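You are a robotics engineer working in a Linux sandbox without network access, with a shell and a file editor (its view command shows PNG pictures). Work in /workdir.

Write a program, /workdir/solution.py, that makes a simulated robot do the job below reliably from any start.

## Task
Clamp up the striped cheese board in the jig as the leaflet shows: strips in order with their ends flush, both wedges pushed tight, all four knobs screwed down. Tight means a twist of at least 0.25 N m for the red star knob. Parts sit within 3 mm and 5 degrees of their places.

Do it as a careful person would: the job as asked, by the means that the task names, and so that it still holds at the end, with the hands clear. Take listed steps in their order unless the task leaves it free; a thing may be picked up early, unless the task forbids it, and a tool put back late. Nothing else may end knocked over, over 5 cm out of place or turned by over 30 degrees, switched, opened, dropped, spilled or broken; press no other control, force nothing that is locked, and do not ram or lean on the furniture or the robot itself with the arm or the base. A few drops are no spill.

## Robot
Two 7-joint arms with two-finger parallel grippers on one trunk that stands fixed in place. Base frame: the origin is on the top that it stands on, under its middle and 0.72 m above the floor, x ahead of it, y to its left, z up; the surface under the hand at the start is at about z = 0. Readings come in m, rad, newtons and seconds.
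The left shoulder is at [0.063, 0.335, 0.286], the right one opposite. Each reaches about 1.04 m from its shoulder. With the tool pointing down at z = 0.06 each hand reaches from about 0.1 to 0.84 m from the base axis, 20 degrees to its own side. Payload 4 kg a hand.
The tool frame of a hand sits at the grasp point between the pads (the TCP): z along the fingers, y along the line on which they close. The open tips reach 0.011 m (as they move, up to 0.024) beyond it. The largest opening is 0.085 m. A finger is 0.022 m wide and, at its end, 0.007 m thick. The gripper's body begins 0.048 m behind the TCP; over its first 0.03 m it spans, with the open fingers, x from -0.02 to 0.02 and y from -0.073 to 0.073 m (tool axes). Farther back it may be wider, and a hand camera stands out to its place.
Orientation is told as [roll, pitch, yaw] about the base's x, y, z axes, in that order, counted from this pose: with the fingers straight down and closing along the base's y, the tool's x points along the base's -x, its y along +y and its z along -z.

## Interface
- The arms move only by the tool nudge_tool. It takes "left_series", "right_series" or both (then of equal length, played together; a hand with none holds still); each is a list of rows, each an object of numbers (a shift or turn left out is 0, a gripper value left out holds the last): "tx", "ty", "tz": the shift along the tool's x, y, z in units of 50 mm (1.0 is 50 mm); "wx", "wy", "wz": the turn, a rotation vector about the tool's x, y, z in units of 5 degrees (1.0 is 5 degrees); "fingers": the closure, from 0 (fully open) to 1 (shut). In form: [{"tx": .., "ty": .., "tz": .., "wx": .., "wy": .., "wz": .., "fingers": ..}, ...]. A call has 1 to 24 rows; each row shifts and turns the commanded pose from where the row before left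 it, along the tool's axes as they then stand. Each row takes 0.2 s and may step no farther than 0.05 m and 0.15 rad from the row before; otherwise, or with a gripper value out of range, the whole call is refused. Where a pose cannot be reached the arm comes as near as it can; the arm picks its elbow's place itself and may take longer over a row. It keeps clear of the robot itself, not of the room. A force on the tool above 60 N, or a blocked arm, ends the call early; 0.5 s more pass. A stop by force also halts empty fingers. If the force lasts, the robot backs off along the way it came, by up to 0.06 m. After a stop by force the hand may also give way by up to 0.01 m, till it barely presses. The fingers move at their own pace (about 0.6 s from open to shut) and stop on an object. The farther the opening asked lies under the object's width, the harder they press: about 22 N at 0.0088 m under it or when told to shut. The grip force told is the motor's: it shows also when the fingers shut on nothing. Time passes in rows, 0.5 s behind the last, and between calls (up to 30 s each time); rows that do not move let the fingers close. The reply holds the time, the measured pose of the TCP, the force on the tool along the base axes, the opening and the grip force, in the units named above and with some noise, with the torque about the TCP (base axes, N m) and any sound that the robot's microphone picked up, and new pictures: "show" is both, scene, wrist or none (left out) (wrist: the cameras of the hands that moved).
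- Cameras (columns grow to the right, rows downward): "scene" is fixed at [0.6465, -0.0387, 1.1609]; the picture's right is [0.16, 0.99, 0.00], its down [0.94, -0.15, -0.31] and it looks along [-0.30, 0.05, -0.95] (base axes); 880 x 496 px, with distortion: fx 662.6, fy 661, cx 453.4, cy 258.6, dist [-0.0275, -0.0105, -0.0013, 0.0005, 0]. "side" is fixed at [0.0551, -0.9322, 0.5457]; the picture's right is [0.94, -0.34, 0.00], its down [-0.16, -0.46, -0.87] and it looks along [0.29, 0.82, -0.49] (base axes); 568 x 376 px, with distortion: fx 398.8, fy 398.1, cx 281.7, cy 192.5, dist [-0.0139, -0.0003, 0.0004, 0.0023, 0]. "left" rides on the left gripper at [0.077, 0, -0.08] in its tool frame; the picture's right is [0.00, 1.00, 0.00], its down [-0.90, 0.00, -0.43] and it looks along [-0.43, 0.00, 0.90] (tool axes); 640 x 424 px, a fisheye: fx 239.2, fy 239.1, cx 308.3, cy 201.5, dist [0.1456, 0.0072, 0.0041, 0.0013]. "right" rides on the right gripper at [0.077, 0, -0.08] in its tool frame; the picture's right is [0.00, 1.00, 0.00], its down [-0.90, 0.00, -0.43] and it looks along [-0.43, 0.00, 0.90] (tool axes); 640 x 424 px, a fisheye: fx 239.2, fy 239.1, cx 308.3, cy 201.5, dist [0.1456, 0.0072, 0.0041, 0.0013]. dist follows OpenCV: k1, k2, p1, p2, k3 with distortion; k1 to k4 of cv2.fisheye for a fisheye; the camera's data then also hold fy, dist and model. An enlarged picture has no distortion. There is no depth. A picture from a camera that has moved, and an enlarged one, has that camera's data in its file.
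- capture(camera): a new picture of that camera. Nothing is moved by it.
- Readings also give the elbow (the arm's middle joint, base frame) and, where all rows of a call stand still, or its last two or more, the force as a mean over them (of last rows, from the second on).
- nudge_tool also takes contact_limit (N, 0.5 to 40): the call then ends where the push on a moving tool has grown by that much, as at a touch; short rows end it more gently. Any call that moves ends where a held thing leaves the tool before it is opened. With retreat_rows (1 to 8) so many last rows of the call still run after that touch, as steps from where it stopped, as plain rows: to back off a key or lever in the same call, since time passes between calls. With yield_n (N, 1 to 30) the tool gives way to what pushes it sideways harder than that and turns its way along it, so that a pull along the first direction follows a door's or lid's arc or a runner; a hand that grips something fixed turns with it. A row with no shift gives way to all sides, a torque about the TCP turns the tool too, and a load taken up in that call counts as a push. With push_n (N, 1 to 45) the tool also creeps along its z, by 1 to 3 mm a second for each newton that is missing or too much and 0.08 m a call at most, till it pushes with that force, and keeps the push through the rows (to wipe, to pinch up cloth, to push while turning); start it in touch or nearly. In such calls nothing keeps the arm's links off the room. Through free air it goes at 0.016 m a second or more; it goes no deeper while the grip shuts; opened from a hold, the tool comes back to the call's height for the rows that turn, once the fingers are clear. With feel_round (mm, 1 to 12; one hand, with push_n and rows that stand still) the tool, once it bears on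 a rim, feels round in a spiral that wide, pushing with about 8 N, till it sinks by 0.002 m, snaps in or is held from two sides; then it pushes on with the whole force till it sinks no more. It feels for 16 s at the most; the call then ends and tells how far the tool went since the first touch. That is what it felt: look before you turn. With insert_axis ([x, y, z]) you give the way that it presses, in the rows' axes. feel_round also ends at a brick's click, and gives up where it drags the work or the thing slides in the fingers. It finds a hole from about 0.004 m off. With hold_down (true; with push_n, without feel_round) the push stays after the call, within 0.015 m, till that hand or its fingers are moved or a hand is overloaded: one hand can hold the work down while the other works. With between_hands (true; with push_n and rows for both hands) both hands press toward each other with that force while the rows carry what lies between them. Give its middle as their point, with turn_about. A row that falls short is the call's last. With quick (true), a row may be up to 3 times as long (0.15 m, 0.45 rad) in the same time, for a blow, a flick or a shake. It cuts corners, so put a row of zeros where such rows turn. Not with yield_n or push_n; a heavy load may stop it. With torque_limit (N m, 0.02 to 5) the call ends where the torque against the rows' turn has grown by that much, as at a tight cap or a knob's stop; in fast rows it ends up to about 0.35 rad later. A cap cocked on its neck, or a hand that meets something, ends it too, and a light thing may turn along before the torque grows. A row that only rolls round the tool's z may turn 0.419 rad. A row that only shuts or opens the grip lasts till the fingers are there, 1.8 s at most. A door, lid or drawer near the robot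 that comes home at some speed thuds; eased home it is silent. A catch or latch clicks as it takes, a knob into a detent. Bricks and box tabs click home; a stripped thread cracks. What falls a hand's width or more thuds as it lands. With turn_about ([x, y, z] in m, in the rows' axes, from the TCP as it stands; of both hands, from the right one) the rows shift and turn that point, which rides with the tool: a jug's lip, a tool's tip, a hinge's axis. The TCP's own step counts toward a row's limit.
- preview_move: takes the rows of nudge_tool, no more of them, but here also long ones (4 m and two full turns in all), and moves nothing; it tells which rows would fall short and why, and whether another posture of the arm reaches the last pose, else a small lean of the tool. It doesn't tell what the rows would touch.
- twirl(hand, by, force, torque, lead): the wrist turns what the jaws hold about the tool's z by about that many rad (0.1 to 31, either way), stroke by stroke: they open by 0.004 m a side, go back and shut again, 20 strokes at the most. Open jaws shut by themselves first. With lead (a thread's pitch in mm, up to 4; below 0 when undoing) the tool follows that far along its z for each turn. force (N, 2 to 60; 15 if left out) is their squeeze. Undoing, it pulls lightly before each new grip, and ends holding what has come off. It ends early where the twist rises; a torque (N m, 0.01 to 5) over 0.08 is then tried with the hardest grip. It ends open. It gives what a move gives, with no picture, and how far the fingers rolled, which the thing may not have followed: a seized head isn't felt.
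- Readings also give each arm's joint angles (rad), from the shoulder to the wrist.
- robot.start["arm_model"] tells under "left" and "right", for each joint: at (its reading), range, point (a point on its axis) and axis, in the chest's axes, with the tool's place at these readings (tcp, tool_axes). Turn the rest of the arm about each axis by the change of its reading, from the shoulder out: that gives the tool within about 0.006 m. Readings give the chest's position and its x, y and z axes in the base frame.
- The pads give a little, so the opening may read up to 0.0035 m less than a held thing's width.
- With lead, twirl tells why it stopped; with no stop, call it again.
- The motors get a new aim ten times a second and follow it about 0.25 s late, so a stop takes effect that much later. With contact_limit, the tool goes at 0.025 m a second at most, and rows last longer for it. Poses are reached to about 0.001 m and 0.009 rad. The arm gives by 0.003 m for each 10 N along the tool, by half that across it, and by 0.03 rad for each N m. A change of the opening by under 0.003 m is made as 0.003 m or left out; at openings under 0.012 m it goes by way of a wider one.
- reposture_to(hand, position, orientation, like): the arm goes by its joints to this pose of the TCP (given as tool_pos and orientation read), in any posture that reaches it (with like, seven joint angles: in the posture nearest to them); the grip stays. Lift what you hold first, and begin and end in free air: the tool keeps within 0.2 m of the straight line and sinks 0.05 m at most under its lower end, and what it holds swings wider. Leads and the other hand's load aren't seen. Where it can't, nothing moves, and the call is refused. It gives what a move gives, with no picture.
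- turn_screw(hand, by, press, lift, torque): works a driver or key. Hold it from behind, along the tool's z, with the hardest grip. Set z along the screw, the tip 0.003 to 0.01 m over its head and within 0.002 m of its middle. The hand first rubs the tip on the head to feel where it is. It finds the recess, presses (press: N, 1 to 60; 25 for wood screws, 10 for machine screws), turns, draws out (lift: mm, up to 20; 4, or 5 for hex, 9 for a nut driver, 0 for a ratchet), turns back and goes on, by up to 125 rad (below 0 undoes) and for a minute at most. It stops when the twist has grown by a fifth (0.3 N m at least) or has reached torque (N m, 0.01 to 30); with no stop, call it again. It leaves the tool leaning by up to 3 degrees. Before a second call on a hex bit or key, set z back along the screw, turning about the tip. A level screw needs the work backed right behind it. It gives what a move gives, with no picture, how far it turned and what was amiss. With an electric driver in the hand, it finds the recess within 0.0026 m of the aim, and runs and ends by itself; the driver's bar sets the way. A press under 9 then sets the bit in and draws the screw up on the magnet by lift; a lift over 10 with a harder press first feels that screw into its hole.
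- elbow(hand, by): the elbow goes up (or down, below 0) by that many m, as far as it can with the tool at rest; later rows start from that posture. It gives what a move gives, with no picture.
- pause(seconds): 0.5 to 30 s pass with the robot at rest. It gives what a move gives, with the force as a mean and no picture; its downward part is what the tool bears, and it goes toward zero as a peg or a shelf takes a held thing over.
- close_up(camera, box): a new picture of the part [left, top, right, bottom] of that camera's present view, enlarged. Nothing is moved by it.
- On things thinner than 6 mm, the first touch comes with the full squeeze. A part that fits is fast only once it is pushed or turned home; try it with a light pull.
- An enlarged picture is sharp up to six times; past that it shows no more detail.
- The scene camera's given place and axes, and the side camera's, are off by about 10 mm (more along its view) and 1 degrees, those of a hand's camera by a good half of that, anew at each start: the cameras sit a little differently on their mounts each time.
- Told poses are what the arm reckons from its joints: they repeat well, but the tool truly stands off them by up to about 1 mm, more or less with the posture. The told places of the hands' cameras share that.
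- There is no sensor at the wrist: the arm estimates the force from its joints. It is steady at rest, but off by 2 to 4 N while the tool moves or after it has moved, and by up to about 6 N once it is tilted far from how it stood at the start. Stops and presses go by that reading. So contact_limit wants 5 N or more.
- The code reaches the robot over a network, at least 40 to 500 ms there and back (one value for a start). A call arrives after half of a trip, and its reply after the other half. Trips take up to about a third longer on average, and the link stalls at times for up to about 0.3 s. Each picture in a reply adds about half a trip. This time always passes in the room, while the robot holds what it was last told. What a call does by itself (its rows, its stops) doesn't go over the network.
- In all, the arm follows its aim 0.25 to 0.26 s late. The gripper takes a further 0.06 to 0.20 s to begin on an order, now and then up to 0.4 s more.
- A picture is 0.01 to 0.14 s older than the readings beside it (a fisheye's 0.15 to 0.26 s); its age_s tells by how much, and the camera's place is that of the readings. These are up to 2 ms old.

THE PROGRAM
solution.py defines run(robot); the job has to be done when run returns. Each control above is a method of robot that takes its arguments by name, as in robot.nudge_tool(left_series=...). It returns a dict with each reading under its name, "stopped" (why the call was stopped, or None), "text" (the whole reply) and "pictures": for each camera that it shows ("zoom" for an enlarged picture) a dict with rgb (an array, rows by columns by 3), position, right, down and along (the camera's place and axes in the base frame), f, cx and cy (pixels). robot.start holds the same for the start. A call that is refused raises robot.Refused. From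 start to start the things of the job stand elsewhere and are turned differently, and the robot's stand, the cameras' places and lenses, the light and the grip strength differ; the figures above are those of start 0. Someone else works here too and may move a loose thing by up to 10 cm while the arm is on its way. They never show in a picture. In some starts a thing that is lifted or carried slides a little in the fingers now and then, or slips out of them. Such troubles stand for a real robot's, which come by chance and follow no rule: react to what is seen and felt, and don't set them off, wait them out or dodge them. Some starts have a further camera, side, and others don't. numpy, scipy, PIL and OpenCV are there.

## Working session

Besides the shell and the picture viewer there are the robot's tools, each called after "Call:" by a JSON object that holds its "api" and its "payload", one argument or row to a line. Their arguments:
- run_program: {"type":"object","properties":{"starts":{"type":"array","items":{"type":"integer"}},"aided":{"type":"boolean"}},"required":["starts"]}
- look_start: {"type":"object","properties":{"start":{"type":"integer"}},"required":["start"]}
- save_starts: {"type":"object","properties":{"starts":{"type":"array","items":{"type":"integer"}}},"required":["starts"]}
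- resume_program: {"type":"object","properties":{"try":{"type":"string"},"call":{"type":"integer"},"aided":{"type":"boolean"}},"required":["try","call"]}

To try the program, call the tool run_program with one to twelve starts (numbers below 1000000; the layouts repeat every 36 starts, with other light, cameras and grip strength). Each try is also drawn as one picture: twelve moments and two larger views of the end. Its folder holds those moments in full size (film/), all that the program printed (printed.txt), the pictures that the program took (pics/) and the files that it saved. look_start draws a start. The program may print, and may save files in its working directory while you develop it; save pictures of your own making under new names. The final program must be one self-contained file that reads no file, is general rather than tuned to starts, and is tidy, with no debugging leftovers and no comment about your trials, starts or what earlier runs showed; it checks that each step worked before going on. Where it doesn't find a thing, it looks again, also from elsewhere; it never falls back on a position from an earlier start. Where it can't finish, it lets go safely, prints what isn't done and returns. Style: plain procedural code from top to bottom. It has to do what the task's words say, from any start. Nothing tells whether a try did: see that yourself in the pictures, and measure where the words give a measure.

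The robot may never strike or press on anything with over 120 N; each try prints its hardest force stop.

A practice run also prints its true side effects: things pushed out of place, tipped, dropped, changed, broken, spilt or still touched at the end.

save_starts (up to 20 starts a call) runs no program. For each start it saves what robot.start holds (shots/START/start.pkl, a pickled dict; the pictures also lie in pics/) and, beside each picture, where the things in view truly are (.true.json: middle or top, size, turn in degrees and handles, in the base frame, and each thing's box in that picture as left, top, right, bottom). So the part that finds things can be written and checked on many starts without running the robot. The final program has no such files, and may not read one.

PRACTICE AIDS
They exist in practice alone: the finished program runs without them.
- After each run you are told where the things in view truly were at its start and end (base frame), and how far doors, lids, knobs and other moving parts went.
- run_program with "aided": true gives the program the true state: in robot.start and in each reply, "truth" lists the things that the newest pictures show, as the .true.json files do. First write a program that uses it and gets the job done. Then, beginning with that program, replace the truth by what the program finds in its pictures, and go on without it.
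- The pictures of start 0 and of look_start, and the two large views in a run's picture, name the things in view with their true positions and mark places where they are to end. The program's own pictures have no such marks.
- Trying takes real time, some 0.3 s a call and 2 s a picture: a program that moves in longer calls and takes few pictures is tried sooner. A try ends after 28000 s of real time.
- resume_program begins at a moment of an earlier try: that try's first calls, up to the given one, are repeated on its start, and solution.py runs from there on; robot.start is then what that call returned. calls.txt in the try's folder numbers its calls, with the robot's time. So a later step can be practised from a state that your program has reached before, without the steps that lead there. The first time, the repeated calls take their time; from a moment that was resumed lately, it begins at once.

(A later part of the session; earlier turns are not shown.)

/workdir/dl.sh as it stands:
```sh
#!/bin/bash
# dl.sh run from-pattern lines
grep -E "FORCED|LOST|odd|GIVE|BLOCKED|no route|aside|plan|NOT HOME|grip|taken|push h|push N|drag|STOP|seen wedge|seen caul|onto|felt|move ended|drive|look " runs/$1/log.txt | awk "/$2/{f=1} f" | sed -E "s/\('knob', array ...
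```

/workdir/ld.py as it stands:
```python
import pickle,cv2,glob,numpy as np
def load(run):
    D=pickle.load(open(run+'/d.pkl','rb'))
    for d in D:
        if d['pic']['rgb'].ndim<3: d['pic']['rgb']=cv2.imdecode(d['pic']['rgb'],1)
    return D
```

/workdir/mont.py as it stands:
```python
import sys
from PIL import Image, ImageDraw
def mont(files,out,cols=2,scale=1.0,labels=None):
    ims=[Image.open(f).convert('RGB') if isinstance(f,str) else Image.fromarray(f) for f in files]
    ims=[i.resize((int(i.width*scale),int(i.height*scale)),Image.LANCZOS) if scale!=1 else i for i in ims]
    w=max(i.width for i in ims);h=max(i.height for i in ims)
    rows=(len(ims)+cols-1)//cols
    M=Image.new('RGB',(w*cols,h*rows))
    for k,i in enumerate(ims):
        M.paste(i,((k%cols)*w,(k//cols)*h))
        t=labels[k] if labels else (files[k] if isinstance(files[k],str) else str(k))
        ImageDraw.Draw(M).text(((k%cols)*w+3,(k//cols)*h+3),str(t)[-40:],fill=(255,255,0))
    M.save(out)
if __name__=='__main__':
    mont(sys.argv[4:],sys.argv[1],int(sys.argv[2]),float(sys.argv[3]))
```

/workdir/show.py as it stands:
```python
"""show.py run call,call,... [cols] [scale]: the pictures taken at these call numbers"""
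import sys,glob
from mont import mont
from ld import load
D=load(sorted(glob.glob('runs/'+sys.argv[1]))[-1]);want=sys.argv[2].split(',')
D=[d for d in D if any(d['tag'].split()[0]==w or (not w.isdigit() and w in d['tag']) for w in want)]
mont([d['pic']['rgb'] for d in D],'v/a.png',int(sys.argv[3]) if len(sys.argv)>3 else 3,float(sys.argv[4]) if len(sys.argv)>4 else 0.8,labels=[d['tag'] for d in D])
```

Call:
{"api": "run_program", "payload": {
  "starts": [72,73,74,75,76,77,78,79,80,81,82,83]
}}

```text
start 72: the program ran to its end; ended at 1690 s after 909 calls; force stops 0; side effects: none; picture: runs/043_start72/film.png
truly, at the start (base frame, m): walnut strip middle [0.343, 0.345, 0.016], turned -90.0 degrees; maple strip middle [0.336, -0.162, 0.016], turned -89.0 degrees; padauk strip middle [0.231, 0.276, 0.013], turned -102.0 degrees; maple strip middle [0.318, -0.379, 0.016], turned -91.0 degrees; walnut strip middle [0.339, 0.436, 0.016], turned -91.0 degrees; cherry strip middle [0.32, -0.238, 0.016], turned -97.0 degrees; walnut strip middle [0.441, 0.225, 0.013], turned 95.0 degrees; maple strip middle [0.342, 0.4, 0.016], turned -90.0 degrees; padauk strip middle [0.254, -0.343, 0.014], turned -86.0 degrees; maple strip middle [0.147, 0.195, 0.01], turned -97.0 degrees; walnut strip middle [0.28, -0.489, 0.01], turned 104.0 degrees; pressure bar middle [0.333, -0.43, 0.015], turned -90.0 degrees; yellow wedge middle [0.465, -0.327, 0.016], turned 14.0 degrees; clamping caul middle [0.505, 0.04, 0.012], turned -90.0 degrees; yellow wedge middle [0.462, -0.246, 0.016], turned 168.0 degrees; clamping caul middle [0.56, -0.351, 0.012], turned -80.0 degrees
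truly, at the end (base frame, m): walnut strip middle [0.348, 0.125, 0.028], turned -90.0 degrees; maple strip middle [0.348, -0.02, 0.028], turned -90.0 degrees; padauk strip middle [0.348, 0.096, 0.028], turned -90.0 degrees; maple strip middle [0.348, 0.082, 0.028], turned -90.0 degrees; walnut strip middle [0.348, -0.035, 0.028], turned -90.0 degrees; cherry strip middle [0.348, 0.045, 0.028], turned -90.0 degrees; walnut strip middle [0.348, 0.067, 0.028], turned 90.0 degrees; maple strip middle [0.348, 0.008, 0.028], turned -90.0 degrees; padauk strip middle [0.348, -0.006, 0.028], turned -90.0 degrees; maple strip middle [0.348, 0.11, 0.028], turned -90.0 degrees; walnut strip middle [0.348, 0.023, 0.028], turned -90.0 degrees; pressure bar middle [0.347, -0.051, 0.027], turned -90.0 degrees; yellow wedge middle [0.322, -0.068, 0.034], turned -85.0 degrees; clamping caul middle [0.282, 0.02, 0.049], turned -90.0 degrees; yellow wedge middle [0.375, -0.068, 0.034], turned 85.0 degrees; clamping caul middle [0.415, 0.019, 0.049], turned 90.0 degrees
The board is clamped up.
time 1690 real 2574 2 surveys

start 73: the program ran to its end; ended at 1569 s after 874 calls; force stops 0; side effects: none; picture: runs/043_start73/film.png
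truly, at the start (base frame, m): walnut strip middle [0.344, 0.348, 0.016], turned -86.0 degrees; maple strip middle [0.171, -0.431, 0.01], turned 105.0 degrees; padauk strip middle [0.25, 0.3, 0.014], turned 86.0 degrees; maple strip middle [0.469, -0.424, 0.01], turned 174.0 degrees; walnut strip middle [0.335, 0.47, 0.016], turned -87.0 degrees; cherry strip middle [0.267, -0.253, 0.015], turned 117.0 degrees; walnut strip middle [0.223, 0.203, 0.013], turned 90.0 degrees; maple strip middle [0.328, 0.401, 0.016], turned -86.0 degrees; padauk strip middle [0.622, -0.339, 0.01], turned -149.0 degrees; maple strip middle [0.321, 0.258, 0.016], turned -91.0 degrees; walnut strip middle [0.25, -0.144, 0.007], turned 94.0 degrees; pressure bar middle [0.396, -0.407, 0.014], turned -168.0 degrees; yellow wedge middle [0.316, -0.364, 0.016], turned 87.0 degrees; clamping caul middle [0.485, -0.004, 0.012], turned -89.0 degrees; yellow wedge middle [0.441, -0.203, 0.016], turned -83.0 degrees; clamping caul middle [0.536, -0.345, 0.012], turned -93.0 degrees
truly, at the end (base frame, m): walnut strip middle [0.348, 0.125, 0.028], turned -90.0 degrees; maple strip middle [0.348, -0.02, 0.028], turned 90.0 degrees; padauk strip middle [0.348, -0.006, 0.028], turned 90.0 degrees; maple strip middle [0.348, 0.082, 0.028], turned -90.0 degrees; walnut strip middle [0.348, 0.067, 0.028], turned -90.0 degrees; cherry strip middle [0.347, 0.045, 0.028], turned -90.0 degrees; walnut strip middle [0.347, 0.023, 0.028], turned 90.0 degrees; maple strip middle [0.348, 0.11, 0.028], turned -90.0 degrees; padauk strip middle [0.348, 0.096, 0.028], turned -90.0 degrees; maple strip middle [0.348, 0.008, 0.028], turned -90.0 degrees; walnut strip middle [0.348, -0.035, 0.028], turned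 90.0 degrees; pressure bar middle [0.348, -0.051, 0.027], turned 90.0 degrees; yellow wedge middle [0.374, -0.068, 0.034], turned 85.0 degrees; clamping caul middle [0.413, 0.02, 0.049], turned -90.0 degrees; yellow wedge middle [0.321, -0.068, 0.034], turned -85.0 degrees; clamping caul middle [0.281, 0.02, 0.049], turned 90.0 degrees
The board is clamped up.
time 1569 real 2238 1 surveys

start 74: the program ran to its end; ended at 1844 s after 957 calls; force stops 0; side effects: none; picture: runs/043_start74/film.png
truly, at the start (base frame, m): walnut strip middle [0.253, 0.355, 0.014], turned -81.0 degrees; maple strip middle [0.272, -0.163, 0.015], turned 86.0 degrees; padauk strip middle [0.336, 0.31, 0.016], turned -89.0 degrees; maple strip middle [0.469, -0.463, 0.01], turned 179.0 degrees; walnut strip middle [0.467, 0.417, 0.01], turned -165.0 degrees; cherry strip middle [0.342, -0.213, 0.016], turned -92.0 degrees; walnut strip middle [0.327, 0.216, 0.016], turned -98.0 degrees; maple strip middle [0.33, 0.422, 0.016], turned -88.0 degrees; padauk strip middle [0.315, -0.456, 0.014], turned -102.0 degrees; maple strip middle [0.346, 0.269, 0.016], turned -92.0 degrees; walnut strip middle [0.255, -0.28, 0.014], turned -90.0 degrees; pressure bar middle [0.341, -0.377, 0.015], turned -71.0 degrees; yellow wedge middle [0.62, -0.344, 0.016], turned -160.0 degrees; clamping caul middle [0.496, 0.008, 0.012], turned -91.0 degrees; yellow wedge middle [0.604, -0.237, 0.016], turned -166.0 degrees; clamping caul middle [0.524, -0.339, 0.012], turned -85.0 degrees
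truly, at the end (base frame, m): walnut strip middle [0.347, 0.023, 0.028], turned -90.0 degrees; maple strip middle [0.348, -0.02, 0.028], turned -90.0 degrees; padauk strip middle [0.348, 0.096, 0.028], turned -90.0 degrees; maple strip middle [0.347, 0.008, 0.028], turned -90.0 degrees; walnut strip middle [0.348, 0.067, 0.028], turned -90.0 degrees; cherry strip middle [0.348, 0.045, 0.028], turned 90.0 degrees; walnut strip middle [0.348, 0.125, 0.028], turned -90.0 degrees; maple strip middle [0.348, 0.11, 0.028], turned -90.0 degrees; padauk strip middle [0.348, -0.006, 0.028], turned -90.0 degrees; maple strip middle [0.348, 0.082, 0.028], turned -90.0 degrees; walnut strip middle [0.348, -0.035, 0.028], turned -90.0 degrees; pressure bar middle [0.348, -0.051, 0.027], turned -90.0 degrees; yellow wedge middle [0.322, -0.068, 0.034], turned -85.0 degrees; clamping caul middle [0.282, 0.02, 0.049], turned -90.0 degrees; yellow wedge middle [0.375, -0.068, 0.034], turned 85.0 degrees; clamping caul middle [0.414, 0.019, 0.049], turned 90.0 degrees
The board is clamped up.
time 1843 real 2607 3 surveys

start 75: the program ran to its end; ended at 2485 s after 1065 calls; force stops 0; side effects: none; picture: runs/043_start75/film.png
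truly, at the start (base frame, m): walnut strip middle [0.318, 0.359, 0.016], turned -91.0 degrees; maple strip middle [0.322, -0.176, 0.016], turned -87.0 degrees; padauk strip middle [0.295, 0.286, 0.015], turned 94.0 degrees; maple strip middle [0.318, -0.412, 0.016], turned -91.0 degrees; walnut strip middle [0.316, 0.486, 0.01], turned -84.0 degrees; cherry strip middle [0.348, -0.225, 0.016], turned -88.0 degrees; walnut strip middle [0.32, 0.238, 0.016], turned -91.0 degrees; maple strip middle [0.23, 0.423, 0.013], turned -82.0 degrees; padauk strip middle [0.378, -0.331, 0.016], turned 91.0 degrees; maple strip middle [0.214, 0.113, 0.01], turned 5.0 degrees; walnut strip middle [0.333, -0.279, 0.016], turned -97.0 degrees; pressure bar middle [0.461, -0.481, 0.009], turned 163.0 degrees; yellow wedge middle [0.671, -0.262, 0.016], turned 107.0 degrees; clamping caul middle [0.492, 0.072, 0.012], turned -94.0 degrees; yellow wedge middle [0.451, -0.176, 0.016], turned 95.0 degrees; clamping caul middle [0.535, -0.335, 0.012], turned -86.0 degrees
truly, at the end (base frame, m): walnut strip middle [0.347, -0.035, 0.028], turned -90.0 degrees; maple strip middle [0.348, 0.082, 0.028], turned -90.0 degrees; padauk strip middle [0.347, -0.006, 0.028], turned 90.0 degrees; maple strip middle [0.348, 0.11, 0.028], turned -90.0 degrees; walnut strip middle [0.347, 0.023, 0.028], turned -90.0 degrees; cherry strip middle [0.348, 0.045, 0.028], turned -90.0 degrees; walnut strip middle [0.348, 0.125, 0.028], turned -90.0 degrees; maple strip middle [0.348, -0.02, 0.028], turned -90.0 degrees; padauk strip middle [0.348, 0.096, 0.028], turned 90.0 degrees; maple strip middle [0.347, 0.008, 0.028], turned 90.0 degrees; walnut strip middle [0.348, 0.067, 0.028], turned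 -90.0 degrees; pressure bar middle [0.347, -0.051, 0.027], turned -90.0 degrees; yellow wedge middle [0.374, -0.068, 0.034], turned -95.0 degrees; clamping caul middle [0.415, 0.02, 0.049], turned -90.0 degrees; yellow wedge middle [0.321, -0.069, 0.034], turned -85.0 degrees; clamping caul middle [0.282, 0.02, 0.049], turned 90.0 degrees
The board is clamped up.
time 2485 real 3387 4 surveys

start 76: the program ran to its end; ended at 1653 s after 883 calls; force stops 0; side effects: none; picture: runs/043_start76/film.png
truly, at the start (base frame, m): walnut strip middle [0.334, 0.338, 0.016], turned -90.0 degrees; maple strip middle [0.246, -0.154, 0.014], turned -87.0 degrees; padauk strip middle [0.517, 0.275, 0.01], turned 89.0 degrees; maple strip middle [0.415, -0.393, 0.014], turned -87.0 degrees; walnut strip middle [0.261, 0.405, 0.015], turned -80.0 degrees; cherry strip middle [0.344, -0.243, 0.016], turned -91.0 degrees; walnut strip middle [0.569, 0.383, 0.01], turned 166.0 degrees; maple strip middle [0.128, 0.123, 0.01], turned 47.0 degrees; padauk strip middle [0.329, -0.334, 0.016], turned -91.0 degrees; maple strip middle [0.339, 0.285, 0.016], turned -73.0 degrees; walnut strip middle [0.336, -0.289, 0.016], turned -89.0 degrees; pressure bar middle [0.443, -0.488, 0.012], turned -108.0 degrees; yellow wedge middle [0.521, -0.395, 0.016], turned -1.0 degrees; clamping caul middle [0.484, -0.048, 0.012], turned -96.0 degrees; yellow wedge middle [0.484, -0.31, 0.016], turned 62.0 degrees; clamping caul middle [0.605, -0.368, 0.012], turned 96.0 degrees
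truly, at the end (base frame, m): walnut strip middle [0.348, 0.125, 0.028], turned -90.0 degrees; maple strip middle [0.348, -0.02, 0.028], turned 90.0 degrees; padauk strip middle [0.348, -0.006, 0.028], turned 90.0 degrees; maple strip middle [0.348, 0.082, 0.028], turned -90.0 degrees; walnut strip middle [0.348, -0.035, 0.028], turned -90.0 degrees; cherry strip middle [0.348, 0.045, 0.028], turned -90.0 degrees; walnut strip middle [0.348, 0.067, 0.028], turned -90.0 degrees; maple strip middle [0.348, 0.008, 0.028], turned 90.0 degrees; padauk strip middle [0.348, 0.096, 0.028], turned -90.0 degrees; maple strip middle [0.348, 0.11, 0.028], turned -90.0 degrees; walnut strip middle [0.348, 0.023, 0.028], turned -90.0 degrees; pressure bar middle [0.348, -0.051, 0.027], turned -90.0 degrees; yellow wedge middle [0.374, -0.068, 0.034], turned 85.0 degrees; clamping caul middle [0.413, 0.019, 0.049], turned 90.0 degrees; yellow wedge middle [0.322, -0.068, 0.034], turned -84.0 degrees; clamping caul middle [0.282, 0.019, 0.049], turned -90.0 degrees
The board is clamped up.
time 1653 real 2363 2 surveys

start 77: the program ran to its end; ended at 1706 s after 886 calls; force stops 0; side effects: none; picture: runs/043_start77/film.png
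truly, at the start (base frame, m): walnut strip middle [0.333, 0.354, 0.016], turned -85.0 degrees; maple strip middle [0.214, -0.18, 0.013], turned -92.0 degrees; padauk strip middle [0.281, 0.312, 0.016], turned 94.0 degrees; maple strip middle [0.239, -0.497, 0.01], turned -114.0 degrees; walnut strip middle [0.251, 0.484, 0.01], turned 88.0 degrees; cherry strip middle [0.348, -0.228, 0.016], turned -85.0 degrees; walnut strip middle [0.624, 0.339, 0.01], turned -65.0 degrees; maple strip middle [0.25, 0.413, 0.014], turned -80.0 degrees; padauk strip middle [0.276, -0.355, 0.016], turned -91.0 degrees; maple strip middle [0.33, 0.266, 0.016], turned -89.0 degrees; walnut strip middle [0.326, -0.297, 0.016], turned -83.0 degrees; pressure bar middle [0.32, -0.397, 0.015], turned -83.0 degrees; yellow wedge middle [0.445, -0.367, 0.016], turned 173.0 degrees; clamping caul middle [0.491, -0.01, 0.012], turned -91.0 degrees; yellow wedge middle [0.408, -0.478, 0.016], turned -5.0 degrees; clamping caul middle [0.57, -0.383, 0.012], turned -74.0 degrees
truly, at the end (base frame, m): walnut strip middle [0.348, 0.023, 0.028], turned -90.0 degrees; maple strip middle [0.348, 0.11, 0.028], turned -90.0 degrees; padauk strip middle [0.348, 0.096, 0.028], turned -90.0 degrees; maple strip middle [0.347, 0.008, 0.028], turned -90.0 degrees; walnut strip middle [0.348, -0.035, 0.028], turned 90.0 degrees; cherry strip middle [0.348, 0.045, 0.028], turned -90.0 degrees; walnut strip middle [0.348, 0.067, 0.028], turned -90.0 degrees; maple strip middle [0.348, -0.02, 0.028], turned -90.0 degrees; padauk strip middle [0.347, -0.006, 0.028], turned -90.0 degrees; maple strip middle [0.348, 0.082, 0.028], turned -90.0 degrees; walnut strip middle [0.348, 0.125, 0.028], turned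 -90.0 degrees; pressure bar middle [0.349, -0.051, 0.027], turned -90.0 degrees; yellow wedge middle [0.374, -0.068, 0.034], turned 85.0 degrees; clamping caul middle [0.282, 0.02, 0.049], turned -90.0 degrees; yellow wedge middle [0.321, -0.068, 0.034], turned -85.0 degrees; clamping caul middle [0.415, 0.02, 0.049], turned 90.0 degrees
The board is clamped up.
time 1706 real 2595 1 surveys

start 78: the program ran to its end; ended at 1937 s after 846 calls; force stops 0; side effects: none; picture: runs/043_start78/film.png
truly, at the start (base frame, m): walnut strip middle [0.322, 0.355, 0.016], turned -90.0 degrees; maple strip middle [0.353, -0.159, 0.016], turned -90.0 degrees; padauk strip middle [0.336, 0.31, 0.016], turned -89.0 degrees; maple strip middle [0.333, -0.381, 0.016], turned -97.0 degrees; walnut strip middle [0.237, 0.468, 0.01], turned -73.0 degrees; cherry strip middle [0.348, -0.255, 0.016], turned -89.0 degrees; walnut strip middle [0.326, 0.205, 0.016], turned -96.0 degrees; maple strip middle [0.335, 0.393, 0.016], turned -85.0 degrees; padauk strip middle [0.469, -0.446, 0.01], turned -23.0 degrees; maple strip middle [0.254, 0.265, 0.014], turned -100.0 degrees; walnut strip middle [0.204, -0.528, 0.01], turned -147.0 degrees; pressure bar middle [0.325, -0.425, 0.015], turned -89.0 degrees; yellow wedge middle [0.199, -0.251, 0.016], turned 52.0 degrees; clamping caul middle [0.484, 0.038, 0.012], turned -92.0 degrees; yellow wedge middle [0.7, -0.258, 0.016], turned 178.0 degrees; clamping caul middle [0.54, -0.378, 0.012], turned -88.0 degrees
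truly, at the end (base frame, m): walnut strip middle [0.348, -0.035, 0.028], turned -90.0 degrees; maple strip middle [0.348, -0.02, 0.028], turned -90.0 degrees; padauk strip middle [0.348, 0.096, 0.028], turned -90.0 degrees; maple strip middle [0.348, 0.11, 0.028], turned -90.0 degrees; walnut strip middle [0.348, 0.023, 0.028], turned -90.0 degrees; cherry strip middle [0.348, 0.045, 0.028], turned -90.0 degrees; walnut strip middle [0.348, 0.125, 0.028], turned -90.0 degrees; maple strip middle [0.348, 0.008, 0.028], turned -90.0 degrees; padauk strip middle [0.348, -0.006, 0.028], turned 90.0 degrees; maple strip middle [0.348, 0.082, 0.028], turned -90.0 degrees; walnut strip middle [0.348, 0.067, 0.028], turned -90.0 degrees; pressure bar middle [0.349, -0.051, 0.027], turned -90.0 degrees; yellow wedge middle [0.321, -0.069, 0.034], turned -86.0 degrees; clamping caul middle [0.415, 0.02, 0.049], turned 90.0 degrees; yellow wedge middle [0.375, -0.068, 0.034], turned 85.0 degrees; clamping caul middle [0.282, 0.02, 0.049], turned 90.0 degrees
The board is clamped up.
time 1937 real 2768 1 surveys

start 79: the program ran to its end; ended at 1795 s after 961 calls; force stops 0; side effects: none; picture: runs/043_start79/film.png
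truly, at the start (base frame, m): walnut strip middle [0.338, 0.356, 0.016], turned -84.0 degrees; maple strip middle [0.323, -0.157, 0.016], turned -98.0 degrees; padauk strip middle [0.325, 0.306, 0.016], turned -90.0 degrees; maple strip middle [0.543, -0.223, 0.01], turned -88.0 degrees; walnut strip middle [0.247, 0.464, 0.014], turned -80.0 degrees; cherry strip middle [0.329, -0.237, 0.016], turned -95.0 degrees; walnut strip middle [0.325, 0.185, 0.007], turned 90.0 degrees; maple strip middle [0.351, 0.412, 0.016], turned -84.0 degrees; padauk strip middle [0.319, -0.333, 0.016], turned -101.0 degrees; maple strip middle [0.326, 0.259, 0.016], turned -92.0 degrees; walnut strip middle [0.333, -0.287, 0.016], turned -91.0 degrees; pressure bar middle [0.159, -0.417, 0.009], turned -77.0 degrees; yellow wedge middle [0.378, -0.473, 0.016], turned -110.0 degrees; clamping caul middle [0.495, 0.039, 0.012], turned -85.0 degrees; yellow wedge middle [0.507, -0.328, 0.016], turned 109.0 degrees; clamping caul middle [0.587, -0.411, 0.012], turned 85.0 degrees
truly, at the end (base frame, m): walnut strip middle [0.348, 0.067, 0.028], turned -90.0 degrees; maple strip middle [0.348, 0.008, 0.028], turned 90.0 degrees; padauk strip middle [0.348, 0.096, 0.028], turned -90.0 degrees; maple strip middle [0.348, -0.02, 0.028], turned 90.0 degrees; walnut strip middle [0.348, 0.023, 0.028], turned -90.0 degrees; cherry strip middle [0.348, 0.045, 0.028], turned -90.0 degrees; walnut strip middle [0.348, -0.035, 0.028], turned 90.0 degrees; maple strip middle [0.348, 0.082, 0.028], turned -90.0 degrees; padauk strip middle [0.348, -0.006, 0.028], turned -90.0 degrees; maple strip middle [0.348, 0.11, 0.028], turned -90.0 degrees; walnut strip middle [0.348, 0.125, 0.028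], turned -90.0 degrees; pressure bar middle [0.349, -0.051, 0.027], turned 90.0 degrees; yellow wedge middle [0.374, -0.068, 0.034], turned 85.0 degrees; clamping caul middle [0.282, 0.019, 0.049], turned 90.0 degrees; yellow wedge middle [0.322, -0.068, 0.034], turned -85.0 degrees; clamping caul middle [0.414, 0.019, 0.049], turned -90.0 degrees
The board is clamped up.
time 1795 real 2579 2 surveys

start 80: the program ran to its end; ended at 1744 s after 908 calls; force stops 0; side effects: none; picture: runs/043_start80/film.png
truly, at the start (base frame, m): walnut strip middle [0.621, 0.402, 0.01], turned 88.0 degrees; maple strip middle [0.263, -0.172, 0.015], turned 101.0 degrees; padauk strip middle [0.33, 0.316, 0.016], turned -87.0 degrees; maple strip middle [0.34, -0.377, 0.016], turned -90.0 degrees; walnut strip middle [0.325, 0.44, 0.016], turned -93.0 degrees; cherry strip middle [0.348, -0.236, 0.016], turned -90.0 degrees; walnut strip middle [0.369, 0.209, 0.015], turned -111.0 degrees; maple strip middle [0.309, 0.369, 0.016], turned -79.0 degrees; padauk strip middle [0.34, -0.33, 0.016], turned -98.0 degrees; maple strip middle [0.33, 0.268, 0.016], turned -88.0 degrees; walnut strip middle [0.327, -0.283, 0.016], turned -96.0 degrees; pressure bar middle [0.324, -0.473, 0.013], turned -144.0 degrees; yellow wedge middle [0.537, -0.231, 0.016], turned 114.0 degrees; clamping caul middle [0.485, 0.009, 0.012], turned -93.0 degrees; yellow wedge middle [0.473, -0.217, 0.016], turned 153.0 degrees; clamping caul middle [0.585, -0.4, 0.012], turned -143.0 degrees
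truly, at the end (base frame, m): walnut strip middle [0.348, 0.125, 0.028], turned 90.0 degrees; maple strip middle [0.348, 0.008, 0.028], turned 90.0 degrees; padauk strip middle [0.348, 0.096, 0.028], turned -90.0 degrees; maple strip middle [0.348, 0.11, 0.028], turned -90.0 degrees; walnut strip middle [0.348, -0.035, 0.028], turned -90.0 degrees; cherry strip middle [0.348, 0.045, 0.028], turned -90.0 degrees; walnut strip middle [0.348, 0.067, 0.028], turned -90.0 degrees; maple strip middle [0.348, -0.02, 0.028], turned -90.0 degrees; padauk strip middle [0.348, -0.006, 0.028], turned -90.0 degrees; maple strip middle [0.348, 0.082, 0.028], turned -90.0 degrees; walnut strip middle [0.348, 0.023, 0.028], turned -90.0 degrees; pressure bar middle [0.348, -0.051, 0.027], turned -90.0 degrees; yellow wedge middle [0.374, -0.069, 0.034], turned 84.0 degrees; clamping caul middle [0.282, 0.02, 0.049], turned 90.0 degrees; yellow wedge middle [0.323, -0.068, 0.034], turned -85.0 degrees; clamping caul middle [0.414, 0.02, 0.049], turned 90.0 degrees
The board is clamped up.
time 1744 real 2560 2 surveys

start 81: the program ran to its end; ended at 1483 s after 848 calls; force stops 0; side effects: none; picture: runs/043_start81/film.png
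truly, at the start (base frame, m): walnut strip middle [0.33, 0.354, 0.016], turned -91.0 degrees; maple strip middle [0.316, -0.173, 0.016], turned -93.0 degrees; padauk strip middle [0.337, 0.31, 0.016], turned -93.0 degrees; maple strip middle [0.316, -0.386, 0.016], turned -87.0 degrees; walnut strip middle [0.508, 0.454, 0.01], turned 90.0 degrees; cherry strip middle [0.348, -0.232, 0.016], turned -90.0 degrees; walnut strip middle [0.255, 0.218, 0.014], turned -94.0 degrees; maple strip middle [0.341, 0.406, 0.016], turned -102.0 degrees; padauk strip middle [0.302, -0.344, 0.016], turned 92.0 degrees; maple strip middle [0.334, 0.272, 0.016], turned -91.0 degrees; walnut strip middle [0.317, -0.303, 0.016], turned -92.0 degrees; pressure bar middle [0.348, -0.479, 0.013], turned -41.0 degrees; yellow wedge middle [0.549, -0.232, 0.016], turned 83.0 degrees; clamping caul middle [0.475, 0.0, 0.012], turned -91.0 degrees; yellow wedge middle [0.621, -0.289, 0.016], turned -92.0 degrees; clamping caul middle [0.556, -0.428, 0.012], turned -40.0 degrees
truly, at the end (base frame, m): walnut strip middle [0.348, 0.067, 0.028], turned -90.0 degrees; maple strip middle [0.348, 0.11, 0.028], turned -90.0 degrees; padauk strip middle [0.347, -0.006, 0.028], turned -90.0 degrees; maple strip middle [0.347, 0.008, 0.028], turned -90.0 degrees; walnut strip middle [0.348, 0.125, 0.028], turned 90.0 degrees; cherry strip middle [0.347, 0.045, 0.028], turned -90.0 degrees; walnut strip middle [0.347, 0.023, 0.028], turned -90.0 degrees; maple strip middle [0.348, 0.082, 0.028], turned -90.0 degrees; padauk strip middle [0.348, 0.096, 0.028], turned 90.0 degrees; maple strip middle [0.348, -0.02, 0.028], turned -90.0 degrees; walnut strip middle [0.348, -0.035, 0.028], turned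 -90.0 degrees; pressure bar middle [0.347, -0.051, 0.027], turned 90.0 degrees; yellow wedge middle [0.374, -0.068, 0.034], turned 85.0 degrees; clamping caul middle [0.282, 0.02, 0.049], turned -90.0 degrees; yellow wedge middle [0.322, -0.068, 0.034], turned -84.0 degrees; clamping caul middle [0.414, 0.02, 0.049], turned 90.0 degrees
The board is clamped up.
time 1483 real 2167 1 surveys

start 82: the program ran to its end; ended at 4303 s after 1920 calls; force stops 0; side effects: none; picture: runs/043_start82/film.png
truly, at the start (base frame, m): walnut strip middle [0.335, 0.427, 0.016], turned -81.0 degrees; maple strip middle [0.151, -0.093, 0.01], turned -116.0 degrees; padauk strip middle [0.349, 0.351, 0.016], turned -89.0 degrees; maple strip middle [0.325, -0.345, 0.016], turned -90.0 degrees; walnut strip middle [0.219, 0.54, 0.01], turned 93.0 degrees; cherry strip middle [0.336, -0.184, 0.016], turned -91.0 degrees; walnut strip middle [0.342, 0.234, 0.01], turned -90.0 degrees; maple strip middle [0.318, 0.474, 0.016], turned 88.0 degrees; padauk strip middle [0.327, -0.281, 0.016], turned -87.0 degrees; maple strip middle [0.326, 0.29, 0.016], turned -102.0 degrees; walnut strip middle [0.316, -0.242, 0.016], turned -86.0 degrees; pressure bar middle [0.377, -0.397, 0.015], turned 94.0 degrees; yellow wedge middle [0.461, -0.12, 0.016], turned 114.0 degrees; clamping caul middle [0.509, 0.068, 0.012], turned -92.0 degrees; yellow wedge middle [0.57, -0.296, 0.016], turned -78.0 degrees; clamping caul middle [0.494, -0.329, 0.012], turned 87.0 degrees
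truly, at the end (base frame, m): walnut strip middle [0.348, 0.175, 0.028], turned -90.0 degrees; maple strip middle [0.348, 0.132, 0.028], turned -90.0 degrees; padauk strip middle [0.348, 0.146, 0.028], turned -90.0 degrees; maple strip middle [0.348, 0.03, 0.028], turned -90.0 degrees; walnut strip middle [0.386, 0.117, 0.035], turned 90.0 degrees; cherry strip middle [0.347, 0.095, 0.028], turned -90.0 degrees; walnut strip middle [0.348, 0.015, 0.028], turned -90.0 degrees; maple strip middle [0.348, 0.16, 0.028], turned 90.0 degrees; padauk strip middle [0.348, 0.044, 0.028], turned -90.0 degrees; maple strip middle [0.347, 0.058, 0.028], turned -90.0 degrees; walnut strip middle [0.347, 0.073, 0.028], turned -90.0 degrees; pressure bar middle [0.349, -0.001, 0.027], turned 90.0 degrees; yellow wedge middle [0.375, -0.019, 0.034], turned 84.0 degrees; clamping caul middle [0.509, 0.068, 0.012], turned -92.0 degrees; yellow wedge middle [0.322, -0.018, 0.034], turned -85.0 degrees; clamping caul middle [0.414, 0.07, 0.058], turned 90.0 degrees
Stopped: the next step does not succeed
Not done: caul 1, caul 2, knob 1, knob 2, knob 3, knob 4
time 4303 real 5952 15 surveys

start 83: the program ran to its end; ended at 1964 s after 974 calls; force stops 0; side effects: none; picture: runs/043_start83/film.png
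truly, at the start (base frame, m): walnut strip middle [0.351, 0.368, 0.016], turned -89.0 degrees; maple strip middle [0.32, -0.166, 0.016], turned -85.0 degrees; padauk strip middle [0.32, 0.314, 0.016], turned -92.0 degrees; maple strip middle [0.422, -0.493, 0.01], turned 60.0 degrees; walnut strip middle [0.341, 0.488, 0.007], turned 93.0 degrees; cherry strip middle [0.326, -0.236, 0.016], turned -86.0 degrees; walnut strip middle [0.345, 0.216, 0.016], turned -99.0 degrees; maple strip middle [0.337, 0.405, 0.016], turned -91.0 degrees; padauk strip middle [0.255, -0.342, 0.014], turned -93.0 degrees; maple strip middle [0.331, 0.269, 0.016], turned -85.0 degrees; walnut strip middle [0.34, -0.295, 0.016], turned -92.0 degrees; pressure bar middle [0.41, -0.403, 0.014], turned -100.0 degrees; yellow wedge middle [0.594, -0.25, 0.016], turned 2.0 degrees; clamping caul middle [0.494, 0.051, 0.012], turned 90.0 degrees; yellow wedge middle [0.425, -0.334, 0.016], turned -84.0 degrees; clamping caul middle [0.537, -0.33, 0.012], turned -89.0 degrees
truly, at the end (base frame, m): walnut strip middle [0.348, 0.023, 0.028], turned -90.0 degrees; maple strip middle [0.348, 0.082, 0.028], turned -90.0 degrees; padauk strip middle [0.348, 0.096, 0.028], turned -90.0 degrees; maple strip middle [0.347, -0.02, 0.028], turned 90.0 degrees; walnut strip middle [0.347, -0.035, 0.028], turned 90.0 degrees; cherry strip middle [0.347, 0.045, 0.028], turned -90.0 degrees; walnut strip middle [0.348, 0.125, 0.028], turned -90.0 degrees; maple strip middle [0.347, 0.008, 0.028], turned -90.0 degrees; padauk strip middle [0.348, -0.006, 0.028], turned -90.0 degrees; maple strip middle [0.348, 0.11, 0.028], turned -90.0 degrees; walnut strip middle [0.348, 0.067, 0.028], turned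 -90.0 degrees; pressure bar middle [0.348, -0.051, 0.027], turned -90.0 degrees; yellow wedge middle [0.323, -0.068, 0.034], turned -85.0 degrees; clamping caul middle [0.414, 0.02, 0.049], turned 90.0 degrees; yellow wedge middle [0.374, -0.068, 0.034], turned 85.0 degrees; clamping caul middle [0.283, 0.02, 0.049], turned 90.0 degrees
The board is clamped up.
time 1964 real 2917 4 surveys
```

```bash
cd /workdir; grep -cE "LOST" runs/043_*/log.txt | tr '\n' ' '; echo; ./dl.sh 043_start75 "plan .* wedge" 28; echo; grep -E "LOST|GIVE|NOT HOME| odd |seen walnut|CHECKPOINT" runs/043_start82/log.txt | sed -E "s/array//g; s/  +/ /g" | cut -c1-200 | head -60
```

```text
runs/043_start72/log.txt:1 runs/043_start73/log.txt:0 runs/043_start74/log.txt:2 runs/043_start75/log.txt:0 runs/043_start76/log.txt:1 runs/043_start77/log.txt:0 runs/043_start78/log.txt:0 runs/043_start79/log.txt:1 runs/043_start80/log.txt:0 runs/043_start81/log.txt:0 runs/043_start82/log.txt:0 runs/043_start83/log.txt:2 
446 867s plan left wedge [ 0.451 -0.175 0.016 3.227 0. 0.019] hold [ 0. 0. 0.031 0. -0. 0. ] 0.0345 cost 1.03 True
451 880s look wedge [ 1.4 -1.3 1.8 4. 1.3 -19.6] 0 0.64
454 886s grip wedge 18.5 for 18.5 20.9 [-0.353 0.285 -0.021 0.734 -0. 0. ]
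462 904s drive 1.0 [-3.6, 5.9, -0.7]
463 905s drive -0.2 [-3.5, 5.3, -1.7]
466 910s plan right wedge [ 0.671 -0.259 0.016 3.436 0. 0.001] hold [ 0. 0.006 0.03 -1.571 -0.3 0. ] 0.066 cost 2.41 False
472 925s look wedge [ 0.5 -1.3 0.9 2.2 1.4 -9.8] 0 0.83
475 932s grip wedge 49.9 for 50.0 20.7 [ 0.227 -0.273 0.016 -1.946 0. 0. ]
476 933s aside right [ 0.236 -0.18 0.046 -3.142 -0.3 0. ]
482 947s plan left wedge [ 0.229 -0.18 0.016 -1.571 0. 0. ] hold [ 0. 0. 0.031 3.142 -0. 0. ] 0.0345 cost 0.99 True
487 958s look wedge [ 2. -3.1 5.8 0.5 201.4 -0.5] 0 0.64
490 964s grip wedge 13.2 for 18.5 20.6 [ 1.333 -0.389 2.66 4.423 2.372 -2. ]
530 1045s odd [('wedge', ([-0.106, -0.2 , 0.011, -1.668, -0. , 0.007]), 1.6, 0.51)] LACK []
530 1045s plan left wedge [ 0.243 -0.181 0.011 4.617 0. 0.007] hold [-0. -0.005 0.016 1.571 -0.45 0. ] 0.061 cost 5.63 False
534 1083s look wedge [-1.7 -1.8 0.2 -0.7 1.5 7.1] 1.5707963267948966 0.79
537 1089s grip wedge 50.9 for 50.0 20.8 [ 0.504 -0.11 0.228 3.431 0. 2. ]
538 1091s aside left [ 0.174 -0.18 0.022 -3.142 1.021 -0. ]
552 1134s move ended left None [ 0.504 0.04 0.315 -3.142 0. 0. ] [ 0.446 0.041 0.315 -3.138 -0.002 0.003] [3.063, -0.798, 1.649, 1.33, -2.346, -1.681, 1.873]
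584 1205s odd [] LACK []
584 1205s plan left wedge [ 0.192 -0.18 0.016 1.482 0. -0.004] hold [ 0. 0. 0.031 0. -0. 0. ] 0.0345 cost 0.74 True
587 1234s look wedge [-0.236 -2.471 2.8 -3.05 -1.333 4.226] 0 0.61
590 1239s grip wedge 18.7 for 18.5 21.0 [ 0.095 -0.316 -0.121 -2.569 -0. 0. ]
598 1256s drive -0.6 [2.9, 2.5, -1.4]
599 1258s drive -0.6 [2.8, 2.6, -1.3]
600 1259s drive -0.5 [3.4, 3.6, -0.9]
601 1261s drive 0.2 [3.6, 2.4, -2.2]
607 1269s seen wedge [-25. -88.4 34.6 89.2 0.8 1.4] 1.32 True
607 1269s seen wedge [ 25.9 -88.5 34.5 3044.1 0.5 -1.4] 1.29 True

63 134s odd [('maple', ([-0.018, -0.417, 0.014, 0.006, -0. , 0.048]), 1.6, 0.62), ('wedge', ([ 0.117, -0.193, 0.016, -2.715, -0. , 0.025]), 0, 0.39)] LACK []
63 134s == CHECKPOINT 0 real 320 [-0.04 -0.1 ]
88 205s seen walnut [ -0.1 105.2 26.3 1.7 0.2 0.5] 1.25 True
88 205s == CHECKPOINT 1 real 391 [ 0.18 -0.1 ]
113 248s == CHECKPOINT 2 real 442 [-0.16 -0.1 ]
138 290s == CHECKPOINT 3 real 499 [-0.03 -0.1 ]
163 334s == CHECKPOINT 4 real 549 [ 0.05 -0.09]
188 378s seen walnut [-9.6 47.2 26.9 5.4 -0.2 -0.1] 0.69 True
196 390s seen walnut [-10.2 47.4 27.4 5.1 0. -0.1] 0.73 True
204 401s seen walnut [-10. 47.5 28.1 6. -0. 0. ] 0.74 True
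212 416s seen walnut [-3.5 47.1 27.6 1.9 -0. 0. ] 0.73 True
220 428s seen walnut [-1.7 47.1 27.6 1.3 -0.1 0. ] 0.81 True
228 440s seen walnut [-0.7 47.2 27.6 0.9 -0.1 0. ] 0.79 True
228 440s == CHECKPOINT 5 real 672 [-0.69 -0.09]
255 490s == CHECKPOINT 6 real 735 [-0.02 -0.84]
280 532s seen walnut [-0.3 4.1 26.4 -1.9 -0.1 0.4] 1.27 True
280 532s == CHECKPOINT 7 real 794 [-0.02 -0.83]
307 581s == CHECKPOINT 8 real 858 [-0.79 -0.07]
334 631s == CHECKPOINT 9 real 925 [-0.1 -0.78]
337 636s == CHECKPOINT 9 real 932 [-0.1 -0.41]
362 677s == CHECKPOINT 10 real 990 [-0.1 -0.83]
369 700s == CHECKPOINT 10 real 1020 [-0.1 -0.67]
391 739s seen walnut [ -2.9 -54.2 27.1 -1.8 0.2 0.7] 1.15 True
399 753s seen walnut [ 0.6 -55. 27.4 0.3 -1.5 0. ] 0.78 False
407 767s seen walnut [ -0.1 -54.4 26.5 -1.7 0. 0.7] 1.22 True
407 767s == CHECKPOINT 11 real 1110 [-0.1 -0.73]
429 805s == CHECKPOINT 12 real 1161 [-0.09 -0.8 ]
446 834s == CHECKPOINT 13 real 1201 [-0.09 -0.4 ]
467 873s == CHECKPOINT 14 real 1246 [-1.01 -0.01]
470 878s seen walnut [ 0.8 -55.7 27.7 -1.6 0. 0.2] 1.22 True
473 885s seen walnut [ 0.1 105.1 26.3 -0.4 0.3 0.5] 1.20 True
473 885s seen walnut [ 1.8 47.2 27.4 4.9 -0.1 -0.1] 0.85 True
473 885s seen walnut [-0.2 3. 26.1 2.1 0.4 -0.6] 1.28 True
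481 902s seen walnut [ 0.8 -55.8 28. -1. 0.2 0.1] 1.24 True
484 909s seen walnut [ 0.1 105. 26.6 0.2 0.2 0.5] 1.23 True
484 909s seen walnut [ 0.2 47.3 27.7 6.8 0.2 -0. ] 0.86 True
484 909s seen walnut [-0.1 2.8 26.4 1.7 0.3 -0.6] 1.26 True
484 909s == CHECKPOINT 14 real 1290 [ 0.29 -0.01]
547 1048s GIVE UP ON caul
547 1048s == CHECKPOINT 14 real 1499 [-0.24 -0.02]
585 1117s odd [('caul', ([ 0.066, -0.001, 0.058, 1.572, -0.072, -0.009]), 0, 0.54)] LACK []
643 1273s GIVE UP ON caul
643 1273s == CHECKPOINT 14 real 1795 [-0.18 -0.03]
681 1346s odd [('knob', ([ 0.193, 0.267, 0.011, 2.003, -0. , -0.002]), 0, 0.42), ('caul', ([ 0.066, 0.008, 0.059, 1.572, -0.074, -0.018]), 0, 0.38)] LACK []
742 1515s GIVE UP ON caul
742 1515s == CHECKPOINT 14 real 2149 [-0.19 -0.02]
780 1582s odd [('caul', ([ 0.066, -0.001, 0.058, 1.573, -0.072, -0.018]), 0, 0.55)] LACK []
839 1742s GIVE UP ON caul
839 1742s == CHECKPOINT 14 real 2519 [-0.19 -0.05]
877 1814s odd [('caul', ([ 0.066, 0.008, 0.059, 1.573, -0.074, -0.003]), 0, 0.43)] LACK []
935 1974s GIVE UP ON caul
935 1974s == CHECKPOINT 14 real 2853 [-0.18 -0.03]
973 2046s odd [('caul', ([ 0.066, 0.008, 0.059, 1.572, -0.074, -0.019]), 0, 0.41)] LACK []
1031 2196s GIVE UP ON caul
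1031 2196s == CHECKPOINT 14 real 3131 [-0.19 -0.04]
1069 2265s odd [('caul', ([ 0.066, -0.001, 0.058, 1.572, -0.072, -0.011]), 0, 0.52)] LACK []
1127 2409s GIVE UP ON caul
1127 2409s == CHECKPOINT 14 real 3450 [-0.34 -0.03]
1165 2477s odd [('caul', ([ 0.066, -0.001, 0.058, 1.574, -0.072, -0.004]), 0, 0.5)] LACK []
1224 2634s GIVE UP ON caul
```

```bash
cd /workdir; awk '$1>=163 && $1<=228' runs/043_start82/log.txt | sed -E "s/array//g; s/  +/ /g" | cut -c1-190; python - <<'E'
from ld import load
D=load('runs/043_start82')
print([d['tag'] for d in D if 163<int(d['tag'].split()[0])<230])
E
python show.py 043_start82 166,173,174,175,176,188,196,228 4 0.75
```

```text
163 334s jig in view [ 0.329 -0.501 -0.574 1.07 0.052 0.133] 0.71
163 334s seen maple [ 0.3 62.2 26.4 3.3 0.3 -0.4] 1.09 True
163 334s == CHECKPOINT 4 real 549 [ 0.05 -0.09]
163 334s plan left walnut [0.219 0.537 0.009 0.042 0. 0.037] hold [ 0.015 -0. 0.023 3.142 -0. 0. ] 0.03 cost 3.30 True
166 340s look walnut [ -0. 1.4 2.3 7.2 -11.2 -37.8] 0 0.76
166 340s settled [-0.5 -0.1 -2.3 -0.1 11.2 -0. ] [218.1 538.5 9.5 48.8 0. -1. ]
169 346s grip walnut 14.1 for 14.0 20.2 [-0.248 -0.305 -0.73 1.803 -2. -2. ]
173 353s slid -22.0 0.046679184 0.014669494
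173 353s in hand walnut [ 0.274 0.829 -0.509 -1.488 2.903 0.3 ] 0.34 [-0.1 0.9 -1.2 -3.6 49.1 0.1] 0.43
173 353s jig in view [ 0.373 0.183 -0.55 1.208 0.147 0.079] 0.61
175 357s down [-0.22 0.117 1.818 -2.453 5.098 -0.304] [0.1, 0.3, -0.2]
177 360s slid 11.1 [0.7, 0.6, -2.0] False
180 364s push left [ 0. 0.007 0.032 4.712 -0. 0. ] cost 1.98
185 375s pushed 24.6 of 22.0 [1.2, -8.7, -1.4] False
188 378s jig in view [ 0.164 -0.197 -0.417 0.611 0.068 0.101] 0.66
188 378s seen walnut [-9.6 47.2 26.9 5.4 -0.2 -0.1] 0.69 True
188 378s push left [-0.01 0.025 0.032 4.712 -0. 0. ] cost 1.55
193 387s pushed 6.5 of 4.3 [1.3, -7.0, -3.0] False
196 390s jig in view [-0.014 -0.204 -0.515 0.807 0.063 0.033] 0.66
196 390s seen walnut [-10.2 47.4 27.4 5.1 0. -0.1] 0.73 True
196 390s push left [-0.01 0.025 0.032 4.712 -0. 0. ] cost 1.55
201 398s pushed 5.3 of 4.1 [0.6, -2.8, -1.3] True
204 401s jig in view [-0.008 -0.16 -0.508 0.702 0.057 -0.012] 0.67
204 401s seen walnut [-10. 47.5 28.1 6. -0. 0. ] 0.74 True
204 401s push left [-0.106 0.042 0.056 3.142 0. -0.12 ] cost 4.15
209 413s pushed 21.8 of 15.0 [-1.0, 0.9, 0.3] False
212 416s jig in view [ 0.549 -0.205 0.044 2.503 0.05 0.14 ] 0.64
212 416s seen walnut [-3.5 47.1 27.6 1.9 -0. 0. ] 0.73 True
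212 416s push left [-0.099 0.042 0.056 3.142 0. -0.12 ] cost 3.64
217 425s pushed 15.3 of 8.5 [0.5, 0.1, -1.1] False
220 428s jig in view [ 0.398 -0.172 0.065 2.609 0.048 0.143] 0.65
220 428s seen walnut [-1.7 47.1 27.6 1.3 -0.1 0. ] 0.81 True
220 428s push left [-0.098 0.042 0.056 3.142 0. -0.12 ] cost 3.64
225 437s pushed 13.4 of 6.7 [2.5, 0.3, -1.0] False
228 440s jig in view [ 0.481 -0.232 0.102 2.523 0.049 0.15 ] 0.65
228 440s seen walnut [-0.7 47.2 27.6 0.9 -0.1 0. ] 0.79 True
228 440s == CHECKPOINT 5 real 672 [-0.69 -0.09]
228 440s plan right cherry [ 0.338 -0.184 0.015 3.12 0. 0.003] hold [ 0. 0. 0.022 0. -0. 0. ] 0.046 cost 2.86 True
['166 pick', '173 look_in_hand', '188 lay_strip', '196 lay_strip', '204 lay_strip', '212 make_flush', '220 make_flush', '228 make_flush']
```

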